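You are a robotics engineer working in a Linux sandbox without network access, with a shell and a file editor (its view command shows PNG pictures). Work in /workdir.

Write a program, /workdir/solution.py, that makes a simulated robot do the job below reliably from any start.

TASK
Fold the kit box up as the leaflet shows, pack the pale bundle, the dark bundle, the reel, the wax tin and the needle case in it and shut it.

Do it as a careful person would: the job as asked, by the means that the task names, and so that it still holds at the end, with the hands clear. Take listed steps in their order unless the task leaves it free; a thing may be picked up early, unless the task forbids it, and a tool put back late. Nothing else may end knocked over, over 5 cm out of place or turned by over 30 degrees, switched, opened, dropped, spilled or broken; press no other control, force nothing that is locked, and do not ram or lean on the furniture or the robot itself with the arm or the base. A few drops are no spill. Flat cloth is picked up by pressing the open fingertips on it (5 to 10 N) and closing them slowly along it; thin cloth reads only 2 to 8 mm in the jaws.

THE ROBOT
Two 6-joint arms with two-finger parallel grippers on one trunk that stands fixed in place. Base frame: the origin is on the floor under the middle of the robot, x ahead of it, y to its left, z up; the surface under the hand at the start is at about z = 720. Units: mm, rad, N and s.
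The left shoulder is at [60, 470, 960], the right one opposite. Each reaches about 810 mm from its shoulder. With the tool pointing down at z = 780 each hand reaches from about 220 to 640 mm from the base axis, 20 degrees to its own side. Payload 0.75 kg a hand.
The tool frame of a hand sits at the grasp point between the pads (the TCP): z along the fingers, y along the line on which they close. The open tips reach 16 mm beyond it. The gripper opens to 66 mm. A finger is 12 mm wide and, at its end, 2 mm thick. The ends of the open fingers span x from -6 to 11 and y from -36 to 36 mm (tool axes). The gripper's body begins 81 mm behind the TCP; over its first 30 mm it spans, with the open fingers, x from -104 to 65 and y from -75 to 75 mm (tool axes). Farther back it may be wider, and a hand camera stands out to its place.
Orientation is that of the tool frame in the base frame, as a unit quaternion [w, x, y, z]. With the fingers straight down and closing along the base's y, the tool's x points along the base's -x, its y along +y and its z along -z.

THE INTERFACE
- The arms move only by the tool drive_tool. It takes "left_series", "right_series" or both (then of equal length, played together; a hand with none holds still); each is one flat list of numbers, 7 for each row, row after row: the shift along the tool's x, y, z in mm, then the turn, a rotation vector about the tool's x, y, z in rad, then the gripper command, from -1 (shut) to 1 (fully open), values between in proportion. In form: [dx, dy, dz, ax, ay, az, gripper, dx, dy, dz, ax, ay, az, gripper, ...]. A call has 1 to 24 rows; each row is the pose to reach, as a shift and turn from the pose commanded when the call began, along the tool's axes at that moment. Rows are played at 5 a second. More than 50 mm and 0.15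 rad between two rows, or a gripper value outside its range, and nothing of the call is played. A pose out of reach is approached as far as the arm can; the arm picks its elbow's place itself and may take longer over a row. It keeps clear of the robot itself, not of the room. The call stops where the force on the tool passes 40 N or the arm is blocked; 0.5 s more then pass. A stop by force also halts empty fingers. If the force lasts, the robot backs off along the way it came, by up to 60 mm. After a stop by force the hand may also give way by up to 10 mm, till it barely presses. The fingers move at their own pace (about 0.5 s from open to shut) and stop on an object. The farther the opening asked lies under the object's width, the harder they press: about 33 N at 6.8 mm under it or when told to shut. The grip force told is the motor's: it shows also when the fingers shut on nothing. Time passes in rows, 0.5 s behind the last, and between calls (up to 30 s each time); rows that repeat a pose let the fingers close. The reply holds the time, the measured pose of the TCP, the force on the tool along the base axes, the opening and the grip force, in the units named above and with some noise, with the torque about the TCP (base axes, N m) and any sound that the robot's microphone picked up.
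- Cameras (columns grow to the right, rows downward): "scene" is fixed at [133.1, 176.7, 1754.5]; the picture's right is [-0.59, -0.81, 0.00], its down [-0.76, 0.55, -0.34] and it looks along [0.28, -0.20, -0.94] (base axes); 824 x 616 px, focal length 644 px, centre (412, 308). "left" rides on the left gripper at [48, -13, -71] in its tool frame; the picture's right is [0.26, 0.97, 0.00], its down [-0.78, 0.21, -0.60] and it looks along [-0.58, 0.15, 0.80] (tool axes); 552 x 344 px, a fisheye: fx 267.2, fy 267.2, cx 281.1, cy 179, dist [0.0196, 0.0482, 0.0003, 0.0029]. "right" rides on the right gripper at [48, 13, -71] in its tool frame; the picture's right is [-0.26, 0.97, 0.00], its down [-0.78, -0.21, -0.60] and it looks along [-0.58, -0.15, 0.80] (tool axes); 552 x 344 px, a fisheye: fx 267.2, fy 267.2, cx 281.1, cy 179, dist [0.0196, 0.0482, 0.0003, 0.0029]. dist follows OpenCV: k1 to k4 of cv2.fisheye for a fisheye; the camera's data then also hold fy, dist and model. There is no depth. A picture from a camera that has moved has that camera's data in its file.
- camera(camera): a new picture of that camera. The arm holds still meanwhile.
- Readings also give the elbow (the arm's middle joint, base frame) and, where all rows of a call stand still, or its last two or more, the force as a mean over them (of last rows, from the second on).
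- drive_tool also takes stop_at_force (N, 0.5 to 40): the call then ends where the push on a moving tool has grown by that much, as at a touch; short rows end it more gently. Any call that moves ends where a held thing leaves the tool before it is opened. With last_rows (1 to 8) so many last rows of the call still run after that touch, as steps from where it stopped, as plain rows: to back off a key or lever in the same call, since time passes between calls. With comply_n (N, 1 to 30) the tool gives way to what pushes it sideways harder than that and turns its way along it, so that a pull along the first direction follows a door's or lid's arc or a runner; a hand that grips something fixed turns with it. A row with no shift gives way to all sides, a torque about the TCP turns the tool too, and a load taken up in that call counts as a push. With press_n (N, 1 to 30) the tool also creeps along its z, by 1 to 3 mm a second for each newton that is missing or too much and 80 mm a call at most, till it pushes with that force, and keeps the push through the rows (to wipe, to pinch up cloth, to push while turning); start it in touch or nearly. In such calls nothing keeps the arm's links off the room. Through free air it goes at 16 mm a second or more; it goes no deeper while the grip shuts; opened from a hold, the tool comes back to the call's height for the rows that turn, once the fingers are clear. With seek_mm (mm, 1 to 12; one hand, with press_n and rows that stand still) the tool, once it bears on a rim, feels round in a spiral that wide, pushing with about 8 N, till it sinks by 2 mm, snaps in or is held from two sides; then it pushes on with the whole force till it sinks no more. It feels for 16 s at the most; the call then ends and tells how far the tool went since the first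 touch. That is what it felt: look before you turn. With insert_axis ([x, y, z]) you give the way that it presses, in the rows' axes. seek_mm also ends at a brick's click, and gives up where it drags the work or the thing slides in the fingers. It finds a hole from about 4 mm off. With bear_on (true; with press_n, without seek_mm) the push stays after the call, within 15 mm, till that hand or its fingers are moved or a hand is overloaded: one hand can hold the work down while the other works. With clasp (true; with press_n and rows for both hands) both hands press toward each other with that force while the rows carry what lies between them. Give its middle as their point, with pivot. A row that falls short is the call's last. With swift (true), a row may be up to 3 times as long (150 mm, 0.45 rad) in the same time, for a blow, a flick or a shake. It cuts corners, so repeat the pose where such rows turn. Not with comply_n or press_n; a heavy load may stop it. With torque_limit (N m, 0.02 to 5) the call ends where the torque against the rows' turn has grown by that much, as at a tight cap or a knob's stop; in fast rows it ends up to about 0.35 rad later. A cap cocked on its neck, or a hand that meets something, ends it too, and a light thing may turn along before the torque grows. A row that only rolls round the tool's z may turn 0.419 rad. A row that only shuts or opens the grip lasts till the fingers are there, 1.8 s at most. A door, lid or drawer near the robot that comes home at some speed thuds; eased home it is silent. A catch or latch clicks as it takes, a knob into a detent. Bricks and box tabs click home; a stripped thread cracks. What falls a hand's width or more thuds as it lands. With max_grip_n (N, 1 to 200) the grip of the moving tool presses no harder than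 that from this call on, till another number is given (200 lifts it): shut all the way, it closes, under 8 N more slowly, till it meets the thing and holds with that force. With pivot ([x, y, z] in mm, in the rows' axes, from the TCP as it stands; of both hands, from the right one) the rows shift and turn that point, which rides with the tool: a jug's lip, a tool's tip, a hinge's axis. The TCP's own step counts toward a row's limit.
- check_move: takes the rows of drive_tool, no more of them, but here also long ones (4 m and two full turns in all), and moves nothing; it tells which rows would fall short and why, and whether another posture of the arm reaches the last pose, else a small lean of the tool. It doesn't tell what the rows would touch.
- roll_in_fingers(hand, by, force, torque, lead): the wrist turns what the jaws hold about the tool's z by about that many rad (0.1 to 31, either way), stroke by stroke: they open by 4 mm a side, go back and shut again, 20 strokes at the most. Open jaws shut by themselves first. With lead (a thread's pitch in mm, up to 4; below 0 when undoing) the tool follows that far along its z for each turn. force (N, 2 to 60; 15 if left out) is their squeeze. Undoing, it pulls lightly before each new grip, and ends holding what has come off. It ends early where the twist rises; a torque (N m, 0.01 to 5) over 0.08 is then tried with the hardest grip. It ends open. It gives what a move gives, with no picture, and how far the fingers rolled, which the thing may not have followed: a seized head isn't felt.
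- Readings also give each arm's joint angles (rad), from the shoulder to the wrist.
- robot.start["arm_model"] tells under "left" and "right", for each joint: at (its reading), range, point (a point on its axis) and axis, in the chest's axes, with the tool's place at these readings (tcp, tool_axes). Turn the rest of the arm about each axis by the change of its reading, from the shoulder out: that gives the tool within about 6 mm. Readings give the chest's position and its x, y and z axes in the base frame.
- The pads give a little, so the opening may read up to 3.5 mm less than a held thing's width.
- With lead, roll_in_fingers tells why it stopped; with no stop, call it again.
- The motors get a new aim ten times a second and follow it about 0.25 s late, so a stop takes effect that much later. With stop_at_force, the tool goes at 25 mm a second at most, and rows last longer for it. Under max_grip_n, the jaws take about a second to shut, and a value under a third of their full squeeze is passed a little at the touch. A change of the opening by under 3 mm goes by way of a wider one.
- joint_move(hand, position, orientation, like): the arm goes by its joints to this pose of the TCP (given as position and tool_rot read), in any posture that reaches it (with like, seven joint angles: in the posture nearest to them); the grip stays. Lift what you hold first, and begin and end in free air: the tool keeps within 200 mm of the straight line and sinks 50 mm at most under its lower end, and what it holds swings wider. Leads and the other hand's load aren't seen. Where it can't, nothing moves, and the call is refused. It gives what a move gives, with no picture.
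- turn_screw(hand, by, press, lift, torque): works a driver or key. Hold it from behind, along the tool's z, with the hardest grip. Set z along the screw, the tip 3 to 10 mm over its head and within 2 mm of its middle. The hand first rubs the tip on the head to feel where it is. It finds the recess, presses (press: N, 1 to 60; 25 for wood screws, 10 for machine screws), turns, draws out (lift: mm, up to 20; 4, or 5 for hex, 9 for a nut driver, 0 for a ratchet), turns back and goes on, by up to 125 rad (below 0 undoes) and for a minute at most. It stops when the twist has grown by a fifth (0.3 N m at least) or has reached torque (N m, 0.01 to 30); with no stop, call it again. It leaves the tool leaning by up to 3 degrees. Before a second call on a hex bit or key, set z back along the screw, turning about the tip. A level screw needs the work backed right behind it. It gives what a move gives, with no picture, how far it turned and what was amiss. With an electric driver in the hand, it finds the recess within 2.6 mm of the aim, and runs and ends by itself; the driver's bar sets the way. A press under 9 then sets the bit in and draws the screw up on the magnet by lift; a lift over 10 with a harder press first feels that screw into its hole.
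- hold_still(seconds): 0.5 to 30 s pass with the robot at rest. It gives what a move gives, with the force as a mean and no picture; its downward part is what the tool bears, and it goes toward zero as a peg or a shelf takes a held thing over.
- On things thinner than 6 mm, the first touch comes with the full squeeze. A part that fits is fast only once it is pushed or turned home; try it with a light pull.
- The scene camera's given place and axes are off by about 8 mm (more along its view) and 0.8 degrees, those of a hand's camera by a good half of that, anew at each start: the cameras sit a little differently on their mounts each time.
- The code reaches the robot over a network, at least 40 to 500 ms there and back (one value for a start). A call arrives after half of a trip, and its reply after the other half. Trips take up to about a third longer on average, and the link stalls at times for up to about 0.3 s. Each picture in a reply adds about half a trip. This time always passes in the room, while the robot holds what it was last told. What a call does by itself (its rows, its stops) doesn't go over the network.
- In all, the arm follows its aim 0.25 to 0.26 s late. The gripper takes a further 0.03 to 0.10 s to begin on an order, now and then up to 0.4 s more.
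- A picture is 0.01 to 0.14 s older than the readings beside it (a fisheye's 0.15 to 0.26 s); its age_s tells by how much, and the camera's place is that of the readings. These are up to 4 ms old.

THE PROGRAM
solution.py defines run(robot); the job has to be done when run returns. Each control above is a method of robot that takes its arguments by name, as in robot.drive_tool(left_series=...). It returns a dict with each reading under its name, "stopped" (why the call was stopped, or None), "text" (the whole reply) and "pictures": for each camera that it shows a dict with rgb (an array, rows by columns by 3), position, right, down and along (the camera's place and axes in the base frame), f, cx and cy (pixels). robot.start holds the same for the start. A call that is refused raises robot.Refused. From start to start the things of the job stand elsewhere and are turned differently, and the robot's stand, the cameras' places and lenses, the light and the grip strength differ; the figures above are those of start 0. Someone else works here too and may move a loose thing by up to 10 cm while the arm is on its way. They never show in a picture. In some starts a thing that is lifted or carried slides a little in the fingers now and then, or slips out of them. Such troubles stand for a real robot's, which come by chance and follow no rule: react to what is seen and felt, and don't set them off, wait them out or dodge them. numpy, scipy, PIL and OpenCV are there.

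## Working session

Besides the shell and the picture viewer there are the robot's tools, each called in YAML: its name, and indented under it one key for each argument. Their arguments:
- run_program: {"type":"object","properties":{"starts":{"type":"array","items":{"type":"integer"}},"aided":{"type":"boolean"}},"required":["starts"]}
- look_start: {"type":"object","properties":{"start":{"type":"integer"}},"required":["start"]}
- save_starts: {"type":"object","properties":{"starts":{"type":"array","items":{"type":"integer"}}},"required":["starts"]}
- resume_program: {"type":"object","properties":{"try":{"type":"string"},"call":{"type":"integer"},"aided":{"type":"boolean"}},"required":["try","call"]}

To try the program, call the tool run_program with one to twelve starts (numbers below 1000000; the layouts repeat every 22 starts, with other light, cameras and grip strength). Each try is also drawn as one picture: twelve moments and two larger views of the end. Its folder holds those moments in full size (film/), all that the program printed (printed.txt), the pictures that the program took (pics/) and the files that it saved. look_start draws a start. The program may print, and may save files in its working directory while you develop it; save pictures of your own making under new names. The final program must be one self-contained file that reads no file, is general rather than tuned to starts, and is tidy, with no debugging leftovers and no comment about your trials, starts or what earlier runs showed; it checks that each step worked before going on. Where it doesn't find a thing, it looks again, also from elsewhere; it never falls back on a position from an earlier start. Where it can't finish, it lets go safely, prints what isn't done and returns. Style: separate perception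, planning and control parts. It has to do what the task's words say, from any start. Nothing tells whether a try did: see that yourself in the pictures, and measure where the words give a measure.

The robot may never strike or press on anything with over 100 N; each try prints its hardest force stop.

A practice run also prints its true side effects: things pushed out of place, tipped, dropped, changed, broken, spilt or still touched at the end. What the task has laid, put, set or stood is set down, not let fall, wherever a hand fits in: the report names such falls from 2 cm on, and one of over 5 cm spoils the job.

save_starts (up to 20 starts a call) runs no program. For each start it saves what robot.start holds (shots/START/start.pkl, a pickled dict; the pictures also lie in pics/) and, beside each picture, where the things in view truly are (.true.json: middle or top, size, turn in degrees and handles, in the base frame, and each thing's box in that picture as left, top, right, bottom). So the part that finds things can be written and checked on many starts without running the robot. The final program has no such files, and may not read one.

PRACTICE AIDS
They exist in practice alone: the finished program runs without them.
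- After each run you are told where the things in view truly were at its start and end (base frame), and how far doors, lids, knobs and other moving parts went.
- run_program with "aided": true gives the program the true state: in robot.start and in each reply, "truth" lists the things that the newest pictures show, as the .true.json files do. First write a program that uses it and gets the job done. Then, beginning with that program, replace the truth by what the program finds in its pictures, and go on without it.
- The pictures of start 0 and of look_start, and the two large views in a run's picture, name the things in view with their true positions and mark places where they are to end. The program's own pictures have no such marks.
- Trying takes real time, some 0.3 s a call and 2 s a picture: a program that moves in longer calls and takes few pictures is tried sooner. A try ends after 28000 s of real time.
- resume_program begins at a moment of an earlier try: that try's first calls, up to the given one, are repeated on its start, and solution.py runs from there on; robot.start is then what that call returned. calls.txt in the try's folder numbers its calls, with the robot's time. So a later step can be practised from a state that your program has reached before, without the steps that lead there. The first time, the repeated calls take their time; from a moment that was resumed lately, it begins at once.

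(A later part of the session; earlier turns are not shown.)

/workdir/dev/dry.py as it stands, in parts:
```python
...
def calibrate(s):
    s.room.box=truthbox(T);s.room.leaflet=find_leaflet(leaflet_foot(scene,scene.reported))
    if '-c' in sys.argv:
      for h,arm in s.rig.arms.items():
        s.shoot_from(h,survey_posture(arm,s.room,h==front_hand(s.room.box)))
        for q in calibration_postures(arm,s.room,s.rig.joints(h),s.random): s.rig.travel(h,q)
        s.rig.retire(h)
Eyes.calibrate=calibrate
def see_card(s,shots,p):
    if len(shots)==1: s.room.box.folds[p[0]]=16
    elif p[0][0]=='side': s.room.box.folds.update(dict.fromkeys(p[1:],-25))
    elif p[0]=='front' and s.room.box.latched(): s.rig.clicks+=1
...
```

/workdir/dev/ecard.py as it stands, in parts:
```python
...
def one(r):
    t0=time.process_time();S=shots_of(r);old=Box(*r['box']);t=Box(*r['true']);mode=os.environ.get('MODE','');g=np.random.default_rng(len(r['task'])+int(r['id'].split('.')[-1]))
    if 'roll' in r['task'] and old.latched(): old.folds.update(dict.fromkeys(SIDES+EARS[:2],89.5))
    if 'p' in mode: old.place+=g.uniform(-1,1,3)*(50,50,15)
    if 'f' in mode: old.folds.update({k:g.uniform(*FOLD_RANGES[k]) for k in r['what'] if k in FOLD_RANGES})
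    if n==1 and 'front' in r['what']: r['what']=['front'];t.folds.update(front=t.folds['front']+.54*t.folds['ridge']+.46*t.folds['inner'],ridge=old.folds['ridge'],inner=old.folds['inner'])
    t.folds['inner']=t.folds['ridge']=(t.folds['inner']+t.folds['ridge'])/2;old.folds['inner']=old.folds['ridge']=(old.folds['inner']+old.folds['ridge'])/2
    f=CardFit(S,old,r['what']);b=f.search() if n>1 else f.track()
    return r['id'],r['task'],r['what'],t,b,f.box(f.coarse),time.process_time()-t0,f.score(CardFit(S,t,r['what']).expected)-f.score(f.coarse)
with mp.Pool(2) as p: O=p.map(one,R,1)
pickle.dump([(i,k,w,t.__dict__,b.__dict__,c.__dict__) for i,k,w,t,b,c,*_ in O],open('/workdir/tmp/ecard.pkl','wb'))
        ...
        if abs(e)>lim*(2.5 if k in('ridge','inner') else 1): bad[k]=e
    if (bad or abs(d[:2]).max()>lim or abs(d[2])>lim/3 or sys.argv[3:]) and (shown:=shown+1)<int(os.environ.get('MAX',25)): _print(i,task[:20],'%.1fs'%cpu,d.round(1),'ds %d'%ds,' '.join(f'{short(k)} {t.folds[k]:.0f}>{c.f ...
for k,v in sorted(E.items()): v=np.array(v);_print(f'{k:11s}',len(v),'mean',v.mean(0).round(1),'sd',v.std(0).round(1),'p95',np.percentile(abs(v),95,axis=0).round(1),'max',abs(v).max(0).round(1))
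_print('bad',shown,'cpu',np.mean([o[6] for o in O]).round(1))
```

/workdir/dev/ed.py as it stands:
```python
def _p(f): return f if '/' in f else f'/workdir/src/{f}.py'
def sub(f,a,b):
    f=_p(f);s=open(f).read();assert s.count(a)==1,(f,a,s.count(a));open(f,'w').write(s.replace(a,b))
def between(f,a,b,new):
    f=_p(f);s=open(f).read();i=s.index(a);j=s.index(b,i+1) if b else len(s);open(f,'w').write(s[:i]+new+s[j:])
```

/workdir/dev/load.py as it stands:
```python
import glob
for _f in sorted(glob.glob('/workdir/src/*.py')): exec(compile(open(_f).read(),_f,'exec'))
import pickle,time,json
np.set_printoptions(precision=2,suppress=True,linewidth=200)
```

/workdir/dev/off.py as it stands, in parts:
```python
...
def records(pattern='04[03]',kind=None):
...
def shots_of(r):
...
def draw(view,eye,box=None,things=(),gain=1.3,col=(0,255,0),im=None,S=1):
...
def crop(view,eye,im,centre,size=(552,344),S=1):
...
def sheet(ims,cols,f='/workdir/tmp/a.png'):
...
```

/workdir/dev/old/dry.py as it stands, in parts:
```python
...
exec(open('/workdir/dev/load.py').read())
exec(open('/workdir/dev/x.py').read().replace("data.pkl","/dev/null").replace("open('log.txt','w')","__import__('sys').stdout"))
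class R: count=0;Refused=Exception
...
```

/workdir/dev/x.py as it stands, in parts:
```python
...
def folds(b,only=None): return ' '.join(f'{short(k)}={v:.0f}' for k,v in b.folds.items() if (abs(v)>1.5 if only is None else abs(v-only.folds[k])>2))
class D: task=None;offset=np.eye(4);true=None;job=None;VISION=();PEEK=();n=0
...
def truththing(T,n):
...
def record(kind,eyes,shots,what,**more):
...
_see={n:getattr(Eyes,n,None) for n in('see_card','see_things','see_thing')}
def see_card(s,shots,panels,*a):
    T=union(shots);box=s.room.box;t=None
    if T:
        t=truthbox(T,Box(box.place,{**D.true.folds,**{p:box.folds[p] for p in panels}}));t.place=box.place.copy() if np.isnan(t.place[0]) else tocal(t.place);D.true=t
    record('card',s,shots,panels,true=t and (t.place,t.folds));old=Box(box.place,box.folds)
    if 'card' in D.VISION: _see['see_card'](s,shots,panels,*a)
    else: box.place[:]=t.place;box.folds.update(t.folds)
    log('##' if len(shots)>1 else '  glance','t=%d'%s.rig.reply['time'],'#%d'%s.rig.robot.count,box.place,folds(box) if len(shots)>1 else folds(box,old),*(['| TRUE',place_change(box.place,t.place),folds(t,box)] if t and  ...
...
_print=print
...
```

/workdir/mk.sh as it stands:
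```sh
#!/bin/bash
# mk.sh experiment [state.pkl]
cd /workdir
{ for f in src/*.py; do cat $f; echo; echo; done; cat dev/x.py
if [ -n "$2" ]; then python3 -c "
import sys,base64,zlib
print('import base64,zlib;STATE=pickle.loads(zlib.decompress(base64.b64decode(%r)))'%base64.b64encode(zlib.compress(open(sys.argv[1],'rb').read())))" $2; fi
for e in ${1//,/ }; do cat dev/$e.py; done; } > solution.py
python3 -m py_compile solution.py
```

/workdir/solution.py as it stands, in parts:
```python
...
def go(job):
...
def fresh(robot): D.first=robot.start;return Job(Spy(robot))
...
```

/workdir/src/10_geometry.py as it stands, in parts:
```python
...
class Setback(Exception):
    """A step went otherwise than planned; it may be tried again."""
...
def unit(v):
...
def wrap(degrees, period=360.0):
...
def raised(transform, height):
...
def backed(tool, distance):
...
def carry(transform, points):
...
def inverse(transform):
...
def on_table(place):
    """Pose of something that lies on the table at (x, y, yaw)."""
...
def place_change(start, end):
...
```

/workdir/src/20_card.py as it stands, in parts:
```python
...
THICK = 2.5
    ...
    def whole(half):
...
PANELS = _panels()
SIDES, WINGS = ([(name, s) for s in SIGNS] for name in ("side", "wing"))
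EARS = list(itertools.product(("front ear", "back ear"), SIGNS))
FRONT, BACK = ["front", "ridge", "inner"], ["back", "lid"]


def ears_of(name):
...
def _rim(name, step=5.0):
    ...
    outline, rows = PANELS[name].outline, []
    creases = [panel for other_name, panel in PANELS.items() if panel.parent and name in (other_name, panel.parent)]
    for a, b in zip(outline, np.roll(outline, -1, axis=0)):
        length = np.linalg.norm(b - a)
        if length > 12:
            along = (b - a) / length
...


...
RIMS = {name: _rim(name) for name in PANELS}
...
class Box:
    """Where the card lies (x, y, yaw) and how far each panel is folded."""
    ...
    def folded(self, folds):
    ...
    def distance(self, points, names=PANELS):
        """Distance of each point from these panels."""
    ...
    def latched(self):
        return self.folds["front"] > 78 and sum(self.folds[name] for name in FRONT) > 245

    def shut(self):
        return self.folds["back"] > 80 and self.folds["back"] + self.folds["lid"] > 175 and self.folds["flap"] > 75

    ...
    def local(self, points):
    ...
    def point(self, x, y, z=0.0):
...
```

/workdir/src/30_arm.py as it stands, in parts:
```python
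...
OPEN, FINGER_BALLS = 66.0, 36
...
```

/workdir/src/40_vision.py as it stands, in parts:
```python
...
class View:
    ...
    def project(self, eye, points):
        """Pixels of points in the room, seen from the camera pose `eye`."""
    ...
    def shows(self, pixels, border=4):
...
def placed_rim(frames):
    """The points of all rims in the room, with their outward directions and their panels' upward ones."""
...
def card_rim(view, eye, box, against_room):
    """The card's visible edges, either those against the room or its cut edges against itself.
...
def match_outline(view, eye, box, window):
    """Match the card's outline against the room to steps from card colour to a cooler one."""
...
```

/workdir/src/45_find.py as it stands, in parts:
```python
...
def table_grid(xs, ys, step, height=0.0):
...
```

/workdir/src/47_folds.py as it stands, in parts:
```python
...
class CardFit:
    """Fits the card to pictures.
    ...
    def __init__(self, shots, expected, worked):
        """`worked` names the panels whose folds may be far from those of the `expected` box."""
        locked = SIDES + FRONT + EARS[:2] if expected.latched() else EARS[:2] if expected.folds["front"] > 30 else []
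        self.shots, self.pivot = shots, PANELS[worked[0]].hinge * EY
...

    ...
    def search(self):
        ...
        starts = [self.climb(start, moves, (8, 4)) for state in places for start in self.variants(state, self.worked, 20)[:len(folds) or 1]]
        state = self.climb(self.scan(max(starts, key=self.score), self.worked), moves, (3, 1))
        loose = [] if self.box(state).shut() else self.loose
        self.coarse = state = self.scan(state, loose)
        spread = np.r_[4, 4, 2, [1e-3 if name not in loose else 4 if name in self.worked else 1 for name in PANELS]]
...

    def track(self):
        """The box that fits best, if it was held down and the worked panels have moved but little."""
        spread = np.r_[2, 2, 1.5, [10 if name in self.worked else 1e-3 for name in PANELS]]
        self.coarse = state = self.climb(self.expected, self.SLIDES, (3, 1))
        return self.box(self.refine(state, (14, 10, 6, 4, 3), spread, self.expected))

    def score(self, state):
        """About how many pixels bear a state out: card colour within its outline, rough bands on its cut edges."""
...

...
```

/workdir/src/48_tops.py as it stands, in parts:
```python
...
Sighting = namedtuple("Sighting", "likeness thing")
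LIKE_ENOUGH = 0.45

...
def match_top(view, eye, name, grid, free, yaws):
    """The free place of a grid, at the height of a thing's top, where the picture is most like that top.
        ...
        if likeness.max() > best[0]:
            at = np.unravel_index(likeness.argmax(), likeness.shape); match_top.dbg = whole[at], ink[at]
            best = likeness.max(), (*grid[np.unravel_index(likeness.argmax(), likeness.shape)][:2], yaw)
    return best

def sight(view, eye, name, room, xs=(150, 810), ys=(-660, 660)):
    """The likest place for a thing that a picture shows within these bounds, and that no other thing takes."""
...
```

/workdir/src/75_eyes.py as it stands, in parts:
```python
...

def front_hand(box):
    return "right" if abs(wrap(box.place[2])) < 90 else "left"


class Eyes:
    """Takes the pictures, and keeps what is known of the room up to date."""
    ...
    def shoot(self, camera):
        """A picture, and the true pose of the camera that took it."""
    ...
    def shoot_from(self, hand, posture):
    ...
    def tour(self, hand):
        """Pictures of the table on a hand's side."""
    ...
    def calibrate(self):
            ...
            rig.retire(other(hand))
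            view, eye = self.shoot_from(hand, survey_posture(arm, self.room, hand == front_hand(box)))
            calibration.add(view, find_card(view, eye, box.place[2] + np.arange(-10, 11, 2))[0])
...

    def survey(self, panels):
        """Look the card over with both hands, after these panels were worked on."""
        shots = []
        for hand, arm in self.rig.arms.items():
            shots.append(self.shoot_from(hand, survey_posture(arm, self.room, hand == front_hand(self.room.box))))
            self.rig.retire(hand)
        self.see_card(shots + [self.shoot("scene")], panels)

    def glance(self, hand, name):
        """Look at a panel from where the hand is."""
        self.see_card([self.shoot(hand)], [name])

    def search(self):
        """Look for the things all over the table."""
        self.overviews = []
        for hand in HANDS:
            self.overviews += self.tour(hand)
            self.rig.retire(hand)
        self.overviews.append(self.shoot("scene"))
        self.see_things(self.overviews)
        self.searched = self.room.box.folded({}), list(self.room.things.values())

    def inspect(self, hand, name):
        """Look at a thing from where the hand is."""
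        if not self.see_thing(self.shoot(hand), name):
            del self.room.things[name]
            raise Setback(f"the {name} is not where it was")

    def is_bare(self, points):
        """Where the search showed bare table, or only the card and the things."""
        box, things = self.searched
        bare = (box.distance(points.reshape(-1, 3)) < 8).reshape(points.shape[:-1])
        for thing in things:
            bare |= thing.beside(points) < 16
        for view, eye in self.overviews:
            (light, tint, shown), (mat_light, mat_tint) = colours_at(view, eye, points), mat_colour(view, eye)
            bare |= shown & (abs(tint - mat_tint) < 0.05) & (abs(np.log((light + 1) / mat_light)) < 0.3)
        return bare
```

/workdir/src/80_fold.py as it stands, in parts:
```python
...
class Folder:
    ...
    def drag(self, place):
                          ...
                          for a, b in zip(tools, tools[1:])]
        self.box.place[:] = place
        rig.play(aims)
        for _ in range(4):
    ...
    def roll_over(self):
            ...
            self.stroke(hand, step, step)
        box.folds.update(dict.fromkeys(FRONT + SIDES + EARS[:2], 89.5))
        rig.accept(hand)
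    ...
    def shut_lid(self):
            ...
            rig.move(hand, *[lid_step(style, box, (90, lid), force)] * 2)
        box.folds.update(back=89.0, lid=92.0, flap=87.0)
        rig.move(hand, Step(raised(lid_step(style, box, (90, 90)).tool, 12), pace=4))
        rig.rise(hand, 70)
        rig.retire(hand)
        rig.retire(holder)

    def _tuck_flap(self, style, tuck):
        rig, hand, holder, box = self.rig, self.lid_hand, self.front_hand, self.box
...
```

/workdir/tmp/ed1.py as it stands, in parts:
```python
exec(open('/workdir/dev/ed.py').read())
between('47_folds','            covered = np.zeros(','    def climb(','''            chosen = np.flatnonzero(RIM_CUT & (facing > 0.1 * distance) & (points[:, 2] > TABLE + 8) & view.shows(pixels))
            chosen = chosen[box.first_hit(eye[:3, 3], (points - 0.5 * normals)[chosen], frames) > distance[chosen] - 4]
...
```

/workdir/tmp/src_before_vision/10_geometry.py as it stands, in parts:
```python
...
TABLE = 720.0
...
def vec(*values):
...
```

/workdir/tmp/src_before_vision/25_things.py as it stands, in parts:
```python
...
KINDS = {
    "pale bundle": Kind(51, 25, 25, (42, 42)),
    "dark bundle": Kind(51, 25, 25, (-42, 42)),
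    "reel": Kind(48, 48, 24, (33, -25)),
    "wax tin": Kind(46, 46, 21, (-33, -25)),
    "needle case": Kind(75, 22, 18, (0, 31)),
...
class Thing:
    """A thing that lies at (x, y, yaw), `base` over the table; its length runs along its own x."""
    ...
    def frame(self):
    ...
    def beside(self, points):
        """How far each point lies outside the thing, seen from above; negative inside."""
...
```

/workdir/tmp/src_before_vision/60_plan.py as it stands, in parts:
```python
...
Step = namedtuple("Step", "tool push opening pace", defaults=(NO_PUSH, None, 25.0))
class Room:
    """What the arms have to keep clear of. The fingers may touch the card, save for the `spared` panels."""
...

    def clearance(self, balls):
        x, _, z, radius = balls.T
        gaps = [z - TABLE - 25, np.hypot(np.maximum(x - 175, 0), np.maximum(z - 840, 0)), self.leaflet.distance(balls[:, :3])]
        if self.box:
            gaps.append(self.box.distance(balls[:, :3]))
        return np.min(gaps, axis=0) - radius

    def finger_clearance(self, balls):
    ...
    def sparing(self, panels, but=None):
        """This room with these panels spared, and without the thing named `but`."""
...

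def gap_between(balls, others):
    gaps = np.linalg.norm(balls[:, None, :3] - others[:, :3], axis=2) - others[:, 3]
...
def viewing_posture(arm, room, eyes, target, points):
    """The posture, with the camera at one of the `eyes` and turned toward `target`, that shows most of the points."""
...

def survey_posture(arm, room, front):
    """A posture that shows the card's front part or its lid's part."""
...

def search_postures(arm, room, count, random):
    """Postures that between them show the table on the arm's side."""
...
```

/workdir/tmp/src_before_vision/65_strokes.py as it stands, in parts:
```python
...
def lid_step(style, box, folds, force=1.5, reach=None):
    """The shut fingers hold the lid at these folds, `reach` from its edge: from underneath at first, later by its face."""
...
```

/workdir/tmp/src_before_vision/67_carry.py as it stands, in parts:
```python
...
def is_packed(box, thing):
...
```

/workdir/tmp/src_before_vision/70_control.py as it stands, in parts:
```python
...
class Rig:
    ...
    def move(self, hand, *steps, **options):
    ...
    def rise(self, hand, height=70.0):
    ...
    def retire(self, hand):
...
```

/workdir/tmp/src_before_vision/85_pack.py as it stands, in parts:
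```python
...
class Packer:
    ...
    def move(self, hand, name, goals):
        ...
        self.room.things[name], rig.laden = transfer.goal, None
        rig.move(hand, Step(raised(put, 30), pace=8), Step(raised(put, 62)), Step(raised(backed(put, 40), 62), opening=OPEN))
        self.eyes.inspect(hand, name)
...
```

```bash
cd /workdir; python3 - <<'E'
exec(open('/workdir/dev/ed.py').read())
sub('20_card','''return self.folds["front"] > 78 and sum(self.folds[name] for name in FRONT) > 245''','''"""The front wall springs back far unless it is rolled over the ears."""
        return self.folds["front"] > 78''')
sub('20_card','''return self.folds["back"] > 80 and self.folds["back"] + self.folds["lid"] > 175 and self.folds["flap"] > 75''','''"""The lid springs up unless its flap is held behind the front wall."""
        return self.folds["back"] > 80 and self.folds["back"] + self.folds["lid"] > 171''')
sub('20_card','''FRONT, BACK = ["front", "ridge", "inner"], ["back", "lid"]
''','''FRONT, BACK = ["front", "ridge", "inner"], ["back", "lid"]
WALLED = dict.fromkeys(FRONT + SIDES + EARS[:2], 89.5)
''')
sub('20_card','''    creases = [panel for other_name, panel in PANELS.items() if panel.parent and name in (other_name, panel.parent)]
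''','''    creases = [panel for key, panel in PANELS.items() if panel.parent and name in (key, panel.parent) and key[0] != "tab"]
''')
sub('80_fold','box.folds.update(dict.fromkeys(FRONT + SIDES + EARS[:2], 89.5))','box.folds.update(WALLED)')
sub('80_fold','''        box.folds.update(back=89.0, lid=92.0, flap=87.0)
        rig.move(hand, Step(raised(lid_step(style, box, (90, 90)).tool, 12), pace=4))
        rig.rise(hand, 70)
        rig.retire(hand)
        rig.retire(holder)
''','''        box.folds.update(back=89.0, lid=92.0, flap=87.0)
        rig.move(hand, Step(raised(lid_step(style, box, (90, 90)).tool, 12), pace=4))
        rig.rise(hand, 70)
        rig.retire(hand)
        rig.retire(holder)
        self.room.doubt_lid()
''') if 0 else None
sub('80_fold','self.box.place[:] = place\n','self.room.move_box(place)\n')
sub('60_plan','''    def clearance(self, balls):
        x, _, z, radius = balls.T
        gaps = [z - TABLE - 25, np.hypot(np.maximum(x - 175, 0), np.maximum(z - 840, 0)), self.leaflet.distance(balls[:, :3])]
        if self.box:
            gaps.append(self.box.distance(balls[:, :3]))
        return np.min(gaps, axis=0) - radius
''','''    def move_box(self, place):
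        """What is packed goes along with the box."""
        motion = on_table(place) @ inverse(on_table(self.box.place))
        for thing in self.things.values():
            if is_packed(self.box, thing):
                thing.place = vec(*(motion @ thing.frame())[:2, 3], thing.place[2] + place[2] - self.box.place[2])
        self.box.place[:] = place

    def clearance(self, balls):
        x, _, z, radius = balls.T
        gaps = [z - TABLE - 25, np.hypot(np.maximum(x - 175, 0), np.maximum(z - 840, 0)), self.leaflet.distance(balls[:, :3])]
        if self.box:
            gaps.append(self.box.sprung().distance(balls[:, :3]))
        return np.min(gaps, axis=0) - radius
''') if 0 else None
sub('60_plan','''    def clearance(self, balls):
        x, _, z, radius = balls.T
''','''    def move_box(self, place):
        """What is packed goes along with the box."""
        motion = on_table(place) @ inverse(on_table(self.box.place))
        for thing in self.things.values():
            if is_packed(self.box, thing):
                thing.place = vec(*(motion @ thing.frame())[:2, 3], thing.place[2] + place[2] - self.box.place[2])
        self.box.place[:] = place

    def clearance(self, balls):
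        x, _, z, radius = balls.T
''')
between('60_plan','def survey_posture','def search_postures','''def survey_posture(arm, room, random, worked=()):
    """A posture that shows the arm's part of the card, the front's or the lid's, and above all the worked panels."""
    box, frames, front = room.box, room.box.frames(), arm.hand == front_hand(room.box)
    names = (["floor"] + FRONT + SIDES + EARS) if front else (["floor", "flap"] + BACK + WINGS + EARS[2:])
    names += 3 * [name for name in worked if name in names]
    points = np.concatenate([carry(frames[name], RIMS[name][0][::5]) for name in names])
    target = (points.min(0) + points.max(0)) / 2
    near = box.local(target)[1] + (-1 if front else 1) * vec(20, 80)
    heights = vec(270, 320) + max(0, placed_rim(frames)[0][:, 2].max() - TABLE - 140)
    eyes = [box.point(x, y, z) + random.uniform(-8, 8, 3) for x in (-45, 0, 45) for y in near for z in heights]
    return viewing_posture(arm, room, eyes, target, points)[0]


''')
sub('60_plan','''def gap_between(''','''def front_hand(box):
    return "right" if abs(wrap(box.place[2])) < 90 else "left"


def gap_between(''')
sub('75_eyes','''def front_hand(box):
    return "right" if abs(wrap(box.place[2])) < 90 else "left"


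''','')
sub('75_eyes','survey_posture(arm, self.room, hand == front_hand(box)))','survey_posture(arm, self.room, self.random))')
between('75_eyes','    def survey(self','    def is_bare','''    def survey(self, panels):
        """Look the card over with both hands, after these panels were worked on."""
        room, shots = self.room, []
        expected = room.box.folded({})
        if expected.shut():
            room.box.folds.update(SPRUNG_LID)
        for hand, arm in self.rig.arms.items():
            shots.append(self.shoot_from(hand, survey_posture(arm, room, self.random, panels)))
            self.rig.retire(hand)
        self.see_card(shots + [self.shoot("scene")], panels, expected, CardFit.search)

    def glance(self, hand, name):
        """Look at a panel from where the hand is."""
        self.see_card([self.shoot(hand)], [name], self.room.box, CardFit.track)

    def see_card(self, shots, panels, expected, method):
        box = method(CardFit(shots, expected, panels))
        self.room.move_box(box.place)
        self.room.box.folds.update({**box.folds, **(WALLED if box.latched() else {})})

    def search(self):
        """Look for the missing things all over the table, and in the box once it has walls."""
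        self.overviews = []
        for hand, arm in self.rig.arms.items():
            self.overviews += self.tour(hand)
            if self.room.box.latched():
                self.overviews.append(self.shoot_from(hand, survey_posture(arm, self.room, self.random, ["floor"])))
            self.rig.retire(hand)
        self.overviews.append(self.shoot("scene"))
        self.see_things(self.overviews)
        self.searched = self.room.box.folded({}), list(self.room.things.values())

    def see_things(self, shots):
        """The two bundles look alike, so the best sightings come first and no place is given twice."""
        things = self.room.things
        sightings = [sight(shots, name, self.room) for name in KINDS if name not in things]
        for likeness, thing in sorted(sightings, key=lambda sighting: -sighting.likeness):
            if likeness > LIKE_ENOUGH and all(known.beside(thing.frame()[:3, 3]) > 0 for known in things.values()):
                things[thing.name] = thing

    def inspect(self, hand, name):
        """Look at a thing from where the hand is."""
        if not self.see_thing(self.shoot(hand), name):
            del self.room.things[name]
            raise Setback(f"the {name} is not where it was")

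    def see_thing(self, shot, name):
        x, y, _ = self.room.things[name].place
        likeness, thing = sight([shot], name, self.room, (x - 130, x + 130), (y - 130, y + 130))
        if likeness > LIKE_ENOUGH:
            self.room.things[name] = thing
        return likeness > LIKE_ENOUGH

''')
sub('20_card','''WALLED = dict''','''SPRUNG_LID = {"back": 57.0, "lid": 53.0, "flap": 55.0}
WALLED = dict''')
between('48_tops','def sight(',None,'''def spot(view, eye, name, grid, free):
    """Likeness and rough place of the best match on a coarse grid, within the part that the picture shows from above."""
    free = free & view.shows(view.project(eye, grid)) & (unit(grid - eye[:3, 3])[..., 2] < -0.5)
    if not free.any():
        return 0.0, None
    part = tuple(slice(max(0, index.min() - 20), index.max() + 20) for index in np.nonzero(free))
    return match_top(view, eye, name, grid[part], free[part], range(0, 180, 15))


def sight(shots, name, room, xs=(150, 810), ys=(-660, 660)):
    """The likest place for a thing that the pictures show within these bounds, and that no other thing takes."""
    height, others = KINDS[name].height, room.sparing((), name).things.values()
    grid = table_grid(xs, ys, 2.0, height)
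    free = np.all([np.ones(grid.shape[:2])] + [thing.beside(grid) > 0 for thing in others], axis=0)
    spots = [(*spot(*shot, name, grid, free), shot) for shot in shots]
    best = Sighting(0.0, None)
    for _, (x, y, yaw), shot in sorted((entry for entry in spots if entry[0] > 0), key=lambda entry: -entry[0])[:3]:
        base = THICK * (room.box.distance(vec(x, y, TABLE)[None])[0] < 1)
        near = table_grid((x - 48, x + 48), (y - 48, y + 48), 0.75, base + height)
        yaws = [yaw + flip + more for flip in (0, 180) for more in range(-10, 11, 2)]
        likeness, place = match_top(*shot, name, near, np.linalg.norm(near[..., :2] - (x, y), axis=2) < 10, yaws)
        if likeness > best.likeness:
            best = Sighting(likeness, Thing(name, place, base))
    return best
''')
sub('48_tops',"            at = np.unravel_index(likeness.argmax(), likeness.shape); match_top.dbg = whole[at], ink[at]\n","")
sub('48_tops','LIKE_ENOUGH = 0.45','LIKE_ENOUGH = 0.52')
sub('85_pack','Step(raised(backed(put, 40), 62), opening=OPEN))','Step(backed(put, 92), opening=OPEN))')
E
grep -n "self.hand\|self.side\|def __init__" src/30_arm.py; sed -n 1,200p src/30_arm.py
```

```text
56:    def __init__(self, hand, start):
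59:        self.side = 1 if hand == "left" else -1
61:        self.upper, self.fore, self.hand = (np.linalg.norm(a - b) for a, b in (
65:        self.balls, self.spread = hand_balls(self.side)
72:        return frames + [frames[-1] @ pose(position=self.hand * EX) @ self.TOOL_AXES]
80:        wrist = tool[:3, 3] - self.hand * tool[:3, 2] - self.shoulder
154:    def __init__(self):
# ======================================================================================
# The arms: kinematics, and how the true arm differs from its readings
# ======================================================================================

TIP = vec(3.5, 0.0, 16.0)
OPEN, FINGER_BALLS = 66.0, 36
USED_JOINTS = [0, 1, 3, 4, 5, 6]


def reported_pose(reply, hand):
    w, x, y, z = reply[hand + "_tool_rot"]
    return pose(Rotation.from_quat([x, y, z, w]).as_matrix(), reply[hand + "_position"])


def aim(direction, closing, point, at=TIP):
    """Tool pose with the fingers along `direction`, closing along `closing`, and the tool's point `at` on `point`."""
    z = unit(direction)
    y = unit(closing - z * (z @ closing))
    axes = np.stack([np.cross(y, z), y, z], axis=1)
    return pose(axes, point - axes @ at)


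def camera_pose(picture):
    axes = np.stack([picture["right"], picture["down"], picture["along"]], axis=1)
    return pose(Rotation.from_matrix(axes).as_matrix(), picture["position"])


def hand_balls(side):
    """Balls (x, y, z, radius) that cover the shut hand, and how each moves along y per mm of opening."""
    balls = []
    for s in SIGNS:
        for depth, count in ((2, 3), (7, 3), (14, 3), (24, 3), (37, 2), (54, 2), (76, 2)):
            radius = 1.5 + 0.165 * depth
            balls += [(x, s * (0.09 * depth + radius - 0.5), 16 - depth, radius, s / 2)
                      for x in np.linspace(radius - 1.25 - 0.36 * min(depth, 60), 8.25 + 0.2 * depth - radius, count)]
    balls += [(x, y, -96, 16, 0) for x in (-10, 10) for y in np.linspace(-64, 64, 7)]
    balls += [(0, 0, z, 31, 0) for z in (-125, -150, -175, -200)]
    balls += [(x, y, z, 17, 0) for x, z in ((-90, -108), (-72, -118), (-97, -122), (-45, -125)) for y in (-11, 11)]
    balls += [(54, -13 * side, -78, 13, 0), (36, -13 * side, -92, 12, 0)]
    return np.array(balls)[:, :4], np.array(balls)[:, 4:] * (0, 1, 0, 0)


class Arm:
    """Joints: heading, lean of the upper arm from upright, bend of the elbow, and the wrist's roll, pitch and spin.

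    `errors` holds the joints' zero errors (degrees), then a nudge of the shoulder and one of the camera's mount.
    """

    SPREAD = vec(1, 1, 1, 2.5, 2.5, 3, 6, 6, 5, 0.4, 0.4, 0.4, 4, 4, 4, 0.5, 0.5, 0.5)
    TOOL_AXES = pose(np.array([[0, 0, 1], [0, 1, 0], [-1, 0, 0]]))
    LOW = vec(-3.0, -1.55, 0.25, -2.95, 0.2, -2.95)
    HIGH = vec(3.0, 1.36, 2.8, 2.95, 2.1, 2.95)
    MASSES = ((1, (0, 0, 208), 0.79), (2, (105, 0, 0), 0.32), (3, (-48, 0, 0), 0.41), (4, (47, 0, 0), 0.115),
              (5, (90, 0, 15), 0.7))

    def __init__(self, hand, start):
        model = start["arm_model"][hand]
        points = np.array(model["point"])[USED_JOINTS]
        self.side = 1 if hand == "left" else -1
        self.shoulder = points[1] + start["chest position"]
        self.upper, self.fore, self.hand = (np.linalg.norm(a - b) for a, b in (
            (points[2], points[1]), (points[4], points[2]), (points[4], model["tcp"])))
        self.mount = inverse(reported_pose(start, hand)) @ camera_pose(start["pictures"][hand])
        self.errors = np.zeros(18)
        self.balls, self.spread = hand_balls(self.side)

    def links(self, q):
        """Frames at the six joints and at the tool, as the robot believes them."""
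        steps = ((EZ, q[0], self.shoulder), (EY, q[1], 0 * EX), (EY, q[2] - np.pi / 2, self.upper * EZ),
                 (EX, q[3], self.fore * EX), (EY, q[4], 0 * EX), (EX, q[5], 0 * EX))
        frames = list(itertools.accumulate((pose(spin(axis * angle), shift) for axis, angle, shift in steps), np.matmul))
        return frames + [frames[-1] @ pose(position=self.hand * EX) @ self.TOOL_AXES]

    @staticmethod
    def joint_axes(frames):
        return np.array([frame[:3, k] for frame, k in zip(frames, (2, 1, 1, 0, 1, 0))])

    def solve(self, tool, near=None):
        """Joint angles for a believed tool pose; the wrist's pitch is positive unless `near` is closer to its twin."""
        wrist = tool[:3, 3] - self.hand * tool[:3, 2] - self.shoulder
        span = np.linalg.norm(wrist)
        lift, bend = np.arccos(np.clip([
            (self.upper ** 2 + span ** 2 - self.fore ** 2) / (2 * self.upper * span),
            (span ** 2 - self.upper ** 2 - self.fore ** 2) / (2 * self.upper * self.fore)], -1, 1))
        heading, lean = np.arctan2(wrist[1], wrist[0]), np.arccos(wrist[2] / span) - lift
        m = (spin(EZ * heading) @ spin(EY * (lean + bend - np.pi / 2))).T @ tool[:3, :3] @ self.TOOL_AXES[:3, :3].T
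        q = vec(heading, lean, bend, np.arctan2(m[1, 0], -m[2, 0]), np.arccos(np.clip(m[0, 0], -1, 1)),
                np.arctan2(m[0, 1], m[0, 2]))
        if near is None:
            return q
        twins = np.array([q, q * [1, 1, 1, 1, -1, 1] + [0, 0, 0, np.pi, 0, np.pi]])
        twins = near + wrap(twins - near, 2 * np.pi)
        return twins[np.argmin(abs(twins - near).sum(1))]

    def seat(self):
        return pose(position=self.shoulder) @ nudge(self.errors[6:12]) @ pose(position=-self.shoulder)

    def true_links(self, q):
        seat = self.seat()
        return [seat @ frame for frame in self.links(q + np.radians(self.errors[:6]))]

    def true_tool(self, q):
        return self.true_links(q)[-1]

    def true_mount(self):
        return pose(position=self.errors[12:15]) @ self.mount @ nudge(np.r_[0, 0, 0, self.errors[15:]])

    def joints_for(self, tool, near=None):
        """The readings at which the true tool has this pose."""
        zero = np.radians(self.errors[:6])
        return self.solve(inverse(self.seat()) @ tool, None if near is None else near + zero) - zero

    def margin(self, q):
        """How far (rad) the nearest joint is from the end of its comfortable range."""
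        return min((q - self.LOW).min(), (self.HIGH - q).min())

    def body(self, q, opening):
        """Balls (x, y, z, radius) that cover the hand and the forearm."""
        frames, balls = self.true_links(q), self.balls + opening * self.spread
        forearm = np.linspace(frames[4][:3, 3], frames[2][:3, 3], 9)[1:]
        return np.r_[np.c_[carry(frames[-1], balls[:, :3]), balls[:, 3]], np.c_[forearm, np.full(8, 32)]]

    def parts(self, q, opening):
        """Groups of balls that cover the two fingers, then the rest of the hand, the forearm and the upper arm."""
        frames, body = self.true_links(q), self.body(q, opening)
        joints = np.array([(*frames[k][:3, 3], radius) for k, radius in ((4, 34), (2, 42), (1, 48))])
        return np.split(body[:-8], [FINGER_BALLS // 2, FINGER_BALLS, FINGER_BALLS + 14]) + [joints[:2], joints[1:]]

    def torques(self, frames, point, force):
        """Joint torques (N m) of a force at a point of the hand."""
        levers = point - np.array([frame[:3, 3] for frame in frames[:6]])
        return (np.cross(levers, force) * self.joint_axes(frames)).sum(1) / 1000

    def weight(self, frames):
        """Joint torques of the arm's own weight."""
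        total = np.zeros(6)
        for link, offset, mass in self.MASSES:
            total[:link + 1] += self.torques(frames, carry(frames[link], offset), -9.81 * mass * EZ)[:link + 1]
        return total

    def true_camera(self, reported):
        """True pose of the hand's camera from the reported one, and its motion per unit of each error."""
        frames = self.true_links(self.solve(reported @ inverse(self.mount)))
        camera = frames[-1] @ self.true_mount()
        turns = np.radians(self.joint_axes(frames))
        joints = np.r_[np.cross([frame[:3, 3] for frame in frames[:6]], turns).T, turns.T]
        seat = twists(pose(position=frames[0][:3, 3]))
        return camera, np.c_[joints, seat, twists(frames[-1])[:, :3], twists(camera)[:, 3:]]


class SceneCamera:
    SPREAD = vec(8, 8, 14, 0.8, 0.8, 0.8)

    def __init__(self):
        self.errors = np.zeros(6)

    def true_camera(self, reported):
        camera = reported @ nudge(self.errors)
        return camera, twists(camera)
```

```bash
cd /workdir; python3 - <<'E'
exec(open('/workdir/dev/ed.py').read())
sub('60_plan','arm.hand == front_hand(room.box)','HANDS[arm.side < 0] == front_hand(room.box)')
sub('47_folds','self.coarse = state = self.scan','state = self.scan')
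sub('47_folds','self.coarse = state = self.climb','state = self.climb')
sub('47_folds','''    def score(self, state):''','''    def agreement(self, box):
        """The share of a box's outline that the pictures bear out."""
        found = sum(len(match_outline(*shot, box, 3).points) for shot in self.shots)
        return found / (1 + sum(len(card_rim(*shot, box, True)[0]) for shot in self.shots))

    def score(self, state):''')
sub('47_folds','SIDES + FRONT + EARS[:2] if expected.latched()','WALLED if expected.latched()')
f='/workdir/dev/ecard.py'
sub(f,"t,b,f.box(f.coarse),time.process_time()-t0,f.score(CardFit(S,t,r['what']).expected)-f.score(f.coarse)","t,b,b,time.process_time()-t0,(100*f.agreement(b),100*f.agreement(Box(b.place+(15,15,0),b.folds)))")
sub(f,"f.search() if n>1 else f.track()\n","f.search() if n>1 else f.track()\n    if b.latched(): b.folds.update(WALLED)\n")
sub(f,"'ds %d'%ds","'agree %d'%ds[0]")
sub(f,"(50,50,15)","(float(os.environ.get('FAR',50)),)*2+(15,)") if 0 else None
sub(f,"*(50,50,15)","*vec(*[float(os.environ.get('FAR',50))]*2,15)")
sub(f,"_print('bad',shown","_print('agree',np.percentile([o[7] for o in O],(0,5,50,95,100),axis=0).T.round())\n_print('bad',shown")
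f='/workdir/dev/x.py'
sub(f,"    record('card',s,shots,panels,true=t and (t.place,t.folds));old=Box(box.place,box.folds)","    old=Box(a[0].place,a[0].folds);record('card',s,shots,panels,true=t and (t.place,t.folds),expected=(old.place,old.folds))")
sub(f,"else: box.place[:]=t.place;box.folds.update(t.folds)","else: s.room.move_box(t.place);box.folds.update(t.folds)")
sub('/workdir/dev/ecard.py',"old=Box(*r['box'])","old=Box(*r.get('expected',r['box']))")
f='/workdir/dev/dry.py'
sub(f,"def see_card(s,shots,p):\n","def see_card(s,shots,p,e,m):\n    s.room.box.folds.update(e.folds)\n")
sub(f,"survey_posture(arm,s.room,h==front_hand(s.room.box))","survey_posture(arm,s.room,s.random)")
E
time LIM=4 timeout 500 python3 dev/ecard.py 3 5 | cut -c1-170
```

```text
040.116.21 raise the front wall 3.8s [ 0.3 -0.   0. ] agree 96 front 44>40>40
040.117.30 bring the card withi 2.5s [ 0.2 -0.8 -0.4] agree 82 flap 43>36>36
043.140.30 raise the back wall 5.1s [-0.  -0.2  0. ] agree 94 lid -1>3>3
043.152.43 shut the lid 5.9s [-1.   3.3 -0.1] agree 87 back 88>93>93 lid 94>86>86 flap 86>75>75 beL 90>98>98 beR 90>98>98
back ear    105 mean 0.5 sd 1.4 p95 2.1 max 8.3
back ear*   20 mean 0.3 sd 0.9 p95 1.9 max 2.9
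back*       5 mean 0.5 sd 2.5 p95 4.5 max 4.9
flap        9 mean -0.5 sd 2.6 p95 5.3 max 6.7
flap*       6 mean -1.6 sd 4.1 p95 8.2 max 10.6
front       28 mean 0.1 sd 0.1 p95 0.1 max 0.1
front ear   104 mean -0.2 sd 0.4 p95 1.3 max 1.8
front ear*  21 mean -0.7 sd 1.4 p95 2.9 max 3.0
front*      10 mean -1.2 sd 1.5 p95 3.7 max 4.2
inner       28 mean -0.1 sd 0.0 p95 0.1 max 0.1
inner*      10 mean 1.1 sd 1.5 p95 3.6 max 4.1
lid         4 mean -0.0 sd 1.4 p95 2.1 max 2.2
lid*        5 mean -1.0 sd 4.2 p95 7.5 max 8.2
place       82 mean [-0.2 -0.  -0. ] sd [0.4 0.5 0.1] p95 [0.9 0.5 0.2] max [1.  3.3 0.4]
side        112 mean -0.0 sd 0.6 p95 1.2 max 2.0
side*       14 mean 0.3 sd 0.7 p95 1.4 max 1.9
wing        33 mean 0.4 sd 1.0 p95 2.7 max 3.4
wing*       8 mean 0.3 sd 1.2 p95 2.2 max 2.6
agree [[83. 89. 97. 98. 99.]
 [ 0.  3.  9. 14. 18.]]
bad 4 cpu 3.6
real	2m39.038s
user	4m53.910s
sys	0m2.266s
```

```bash
cd /workdir; time MODE=p FAR=90 LIM=6 timeout 280 python3 dev/ecard.py 3 11 | grep -E "^04|agree|bad|^ \[" | cut -c1-170; time MODE=f LIM=6 timeout 280 python3 dev/ecard.py 3 7 | grep -E "^04|agree|bad|^ \[" | cut -c1-170
```

```text
040.117.32 bring the card withi 2.4s [-0.4 -0.4 -0.6] agree 78 flap 55>45>45
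040.131.36 raise the back wall 5.1s [-0.7 -0.1 -0.1] agree 91 flap 41>53>53
agree [[79. 91. 96. 98. 98.]
 [ 2.  4.  9. 13. 13.]]
bad 2 cpu 4.1
040.116.34 raise the back wall 5.5s [ 0.2 -0.3 -0.1] agree 82 flap 42>48>48
040.117.32 bring the card withi 2.3s [-0.4 -0.4 -0.6] agree 79 flap 55>44>44
agree [[79. 90. 96. 99. 99.]
 [ 1.  5.  8. 16. 17.]]
bad 2 cpu 3.6
real	1m22.732s
user	2m35.049s
sys	0m1.101s

real	1m49.833s
user	3m31.440s
sys	0m1.624s
```

```bash
cd /workdir; python3 - <<'E'
exec(open('/workdir/dev/ed.py').read())
sub('75_eyes','''        box = method(CardFit(shots, expected, panels))
''','''        fit = CardFit(shots, expected, panels)
        box = method(fit)
        if len(shots) > 1 and fit.agreement(box) < 0.45:
            raise Setback("the pictures do not show where the card lies")
''')
E
cat > tmp/t_eyes.py <<'E'
exec(open('/workdir/dev/off.py').read())
class E: pass
def eyes(r):
    e=E();e.room=Room();e.room.box=Box(*r['box']);e.room.things.update({n:Thing(n,*v) for n,v in r['things'].items()});D.offset=r['offset'];return e
R={r['id']:r for r in records('04[03]')}
for i in ('040.116.0','043.141.47','040.131.0'):
    r=R[i];e=eyes(r);e.room.things.clear();t0=time.time();_see['see_things'](e,shots_of(r));_print(i,'%.0fs'%(time.time()-t0),{n:place_change(t.place,truththing(r['T'],n).place) for n,t in e.room.things.items()})
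for i in ('043.149.46','043.150.36','040.110.1'):
    r=R[i];e=eyes(r);t0=time.time();_print(i,_see['see_thing'](e,shots_of(r)[0],r['what']),'%.1fs'%(time.time()-t0))
r=R['043.152.43'];e=eyes(r);_see['see_card'](e,shots_of(r),r['what'],e.room.box.folded({}),CardFit.search);_print(e.room.box.shut(),[is_packed(e.room.box,t) for t in e.room.things.values()])
E
python3 tmp/t_eyes.py 2>&1 | cut -c1-260 & timeout 550 python3 dev/dry.py 17 18 2>&1 | tail -20 | cut -c1-200; wait
```

```text
040.116.0 61s {'reel': array([-0.1, -0.9, -0.1]), 'needle case': array([ 0.1, -0.7, -0.1]), 'pale bundle': array([ 0.4,  0.9, -0.1]), 'dark bundle': array([ 0.4,  1.1, -0.1]), 'wax tin': array([-0.3,  0.8,  0.9])}
043.141.47 59s {'reel': array([-0.7, -1.5,  1.6]), 'pale bundle': array([-1.1,  0.4,  0.6]), 'dark bundle': array([-1.3, -1. , -1.4]), 'needle case': array([ 0.4, -0.3, -0.4]), 'wax tin': array([ 0.3, -0. , -0.4])}
040.131.0 63s {'reel': array([-1.2,  1.4,  2. ]), 'pale bundle': array([1.4, 1. , 0. ]), 'needle case': array([0.5, 0.6, 0. ]), 'wax tin': array([ 0.7, -0.1,  0. ])}
043.149.46 False 1.0s
043.150.36 True 1.1s
040.110.1 True 1.0s
True [True, True, True, True, True]
    team 31/21 gap 61 cpu 1
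    team 43/20 gap 48 cpu 9
    team 27/14 gap 52 cpu 6
    team 28/53 gap 102 cpu 3
    team 32/26 gap 63 cpu 9
    team 27/24 gap 47 cpu 10
    team 26/23 gap 57 cpu 8
    team 32/29 gap 64 cpu 7
    team 36/28 gap 61 cpu 5
    team 35/25 gap 64 cpu 6
    team 41/46 gap 94 cpu 3
    team 37/38 gap 77 cpu 5
    left ease 4 lean 15 width 25 [586. 299.  71.] -> [418.   2. 270.]
    left ease 9 lean 0 width 25 [484. 380. 330.] -> [342.   2. 270.]
    right ease 9 lean 15 width 48 [ 645. -357.   20.] -> [413. -69. 315.]
    right ease 13 lean 0 width 46 [ 450. -421.    0.] -> [347. -69. 405.]
    right ease 1 lean 0 width 22 [ 368. -326.  -17.] -> [380. -13.  90.]
shut the lid               {'mr': (0.34, 1), 'hands': 77, 'roomr': 21, 'trav': 45, 'ml': (0.36, 1), 'rooml': -30} t=1321 cpu 2 BAD
DONE t=0
t=1335
```

```bash
cd /workdir; (timeout 400 python3 dev/dry.py 18 -w 2>&1 | grep low | awk '{print $2,$3,$4,$5}' | sort | uniq -c) & python3 - <<'E'
exec(open('/workdir/dev/off.py').read())
r={r['id']:r for r in records('040','things')}['040.131.0'];D.offset=r['offset'];t=truththing(r['T'],'dark bundle');_print(t.place,t.base)
room=Room();room.box=Box(*r['box']);ims=[];x,y,_=t.place
for v,e in shots_of(r):
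    s=sight([(v,e)],'dark bundle',room,(x-60,x+60),(y-60,y+60));_print(v.camera,round(s.likeness,2),s.thing and s.thing.place)
    if v.camera!='right': ims.append(crop(v,e,draw(v,e,None,[t],gain=1.1),vec(x,y,TABLE)))
sheet(ims,2)
E
wait
```

```text
[673.6 225.2 263. ] 0.0
left 0.59 [671.6 224.9 264. ]
left 0.2 [625.6 208.2 154. ]
left 0.2 [628.8 225.2  86. ]
right 0.0 None
right 0.0 None
right 0.0 None
scene 0.71 [672.3 222.9 264. ]
     10 left ['_tuck_flap', 'shut_lid', 'attempt']
      2 left ['move', '_tuck_flap', 'shut_lid']
     13 left ['move', 'shut_lid', 'attempt']
```

View /workdir/tmp/a.png

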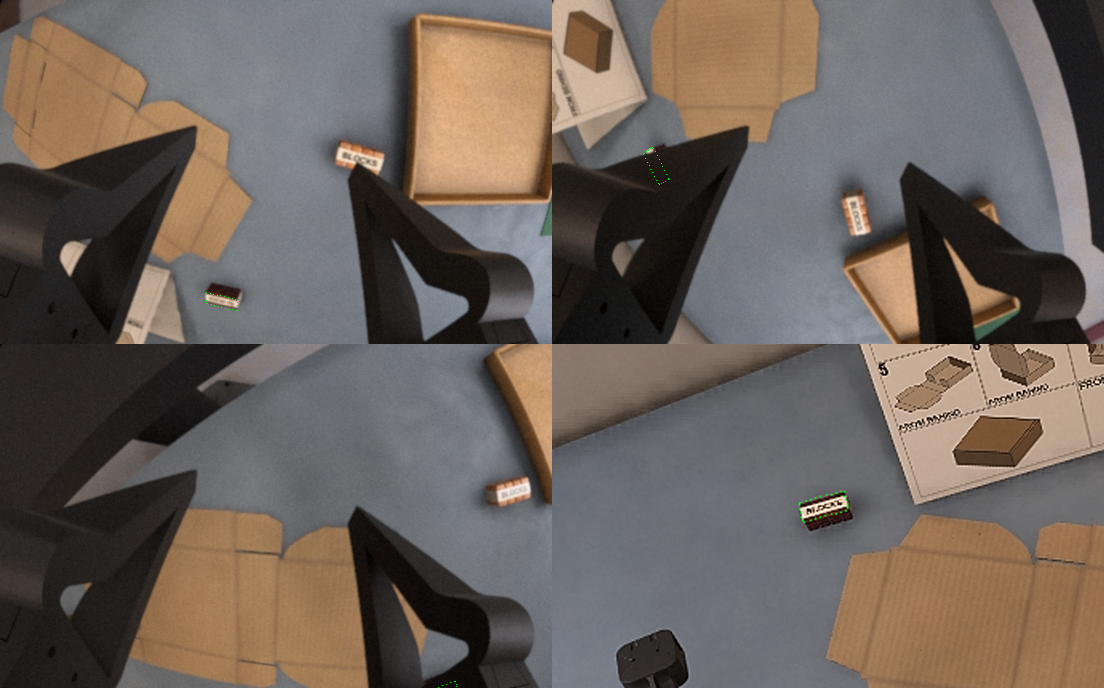

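```bash
cd /workdir; python3 - <<'E'
exec(open('/workdir/dev/ed.py').read())
between('75_eyes','    def see_things','    def inspect','''    def see_things(self, shots):
        """The two bundles look alike, so the sure sightings are taken first."""
        for least, name in itertools.product((SURELY_LIKE, LIKE_ENOUGH), KINDS):
            if name not in self.room.things:
                likeness, thing = sight(shots, name, self.room)
                if likeness > least:
                    self.room.things[name] = thing

''')
sub('48_tops','LIKE_ENOUGH = 0.52','SURELY_LIKE, LIKE_ENOUGH = 0.66, 0.52')
E
cat > dev/e20.py <<'E'
def run(robot):
    D.PEEK=('roll_over','shut_lid','_tuck_flap');D.VISION=('card','things')
    go(fresh(robot))
E
sed -i "s/for i in ('040.116.0','043.141.47','040.131.0')/for i in ('040.131.0',)/" tmp/t_eyes.py; python3 tmp/t_eyes.py 2>&1 | head -1 | cut -c1-300; ./mk.sh e20; python3 -m pyflakes solution.py 2>&1 | head -5
```

```text
040.131.0 66s {'pale bundle': array([1.4, 1. , 0. ]), 'dark bundle': array([ 0.8,  1.4, -1. ]), 'reel': array([-1.2,  1.4,  2. ]), 'wax tin': array([ 0.7, -0.1,  0. ]), 'needle case': array([0.5, 0.6, 0. ])}
python3.13: No module named pyflakes
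```

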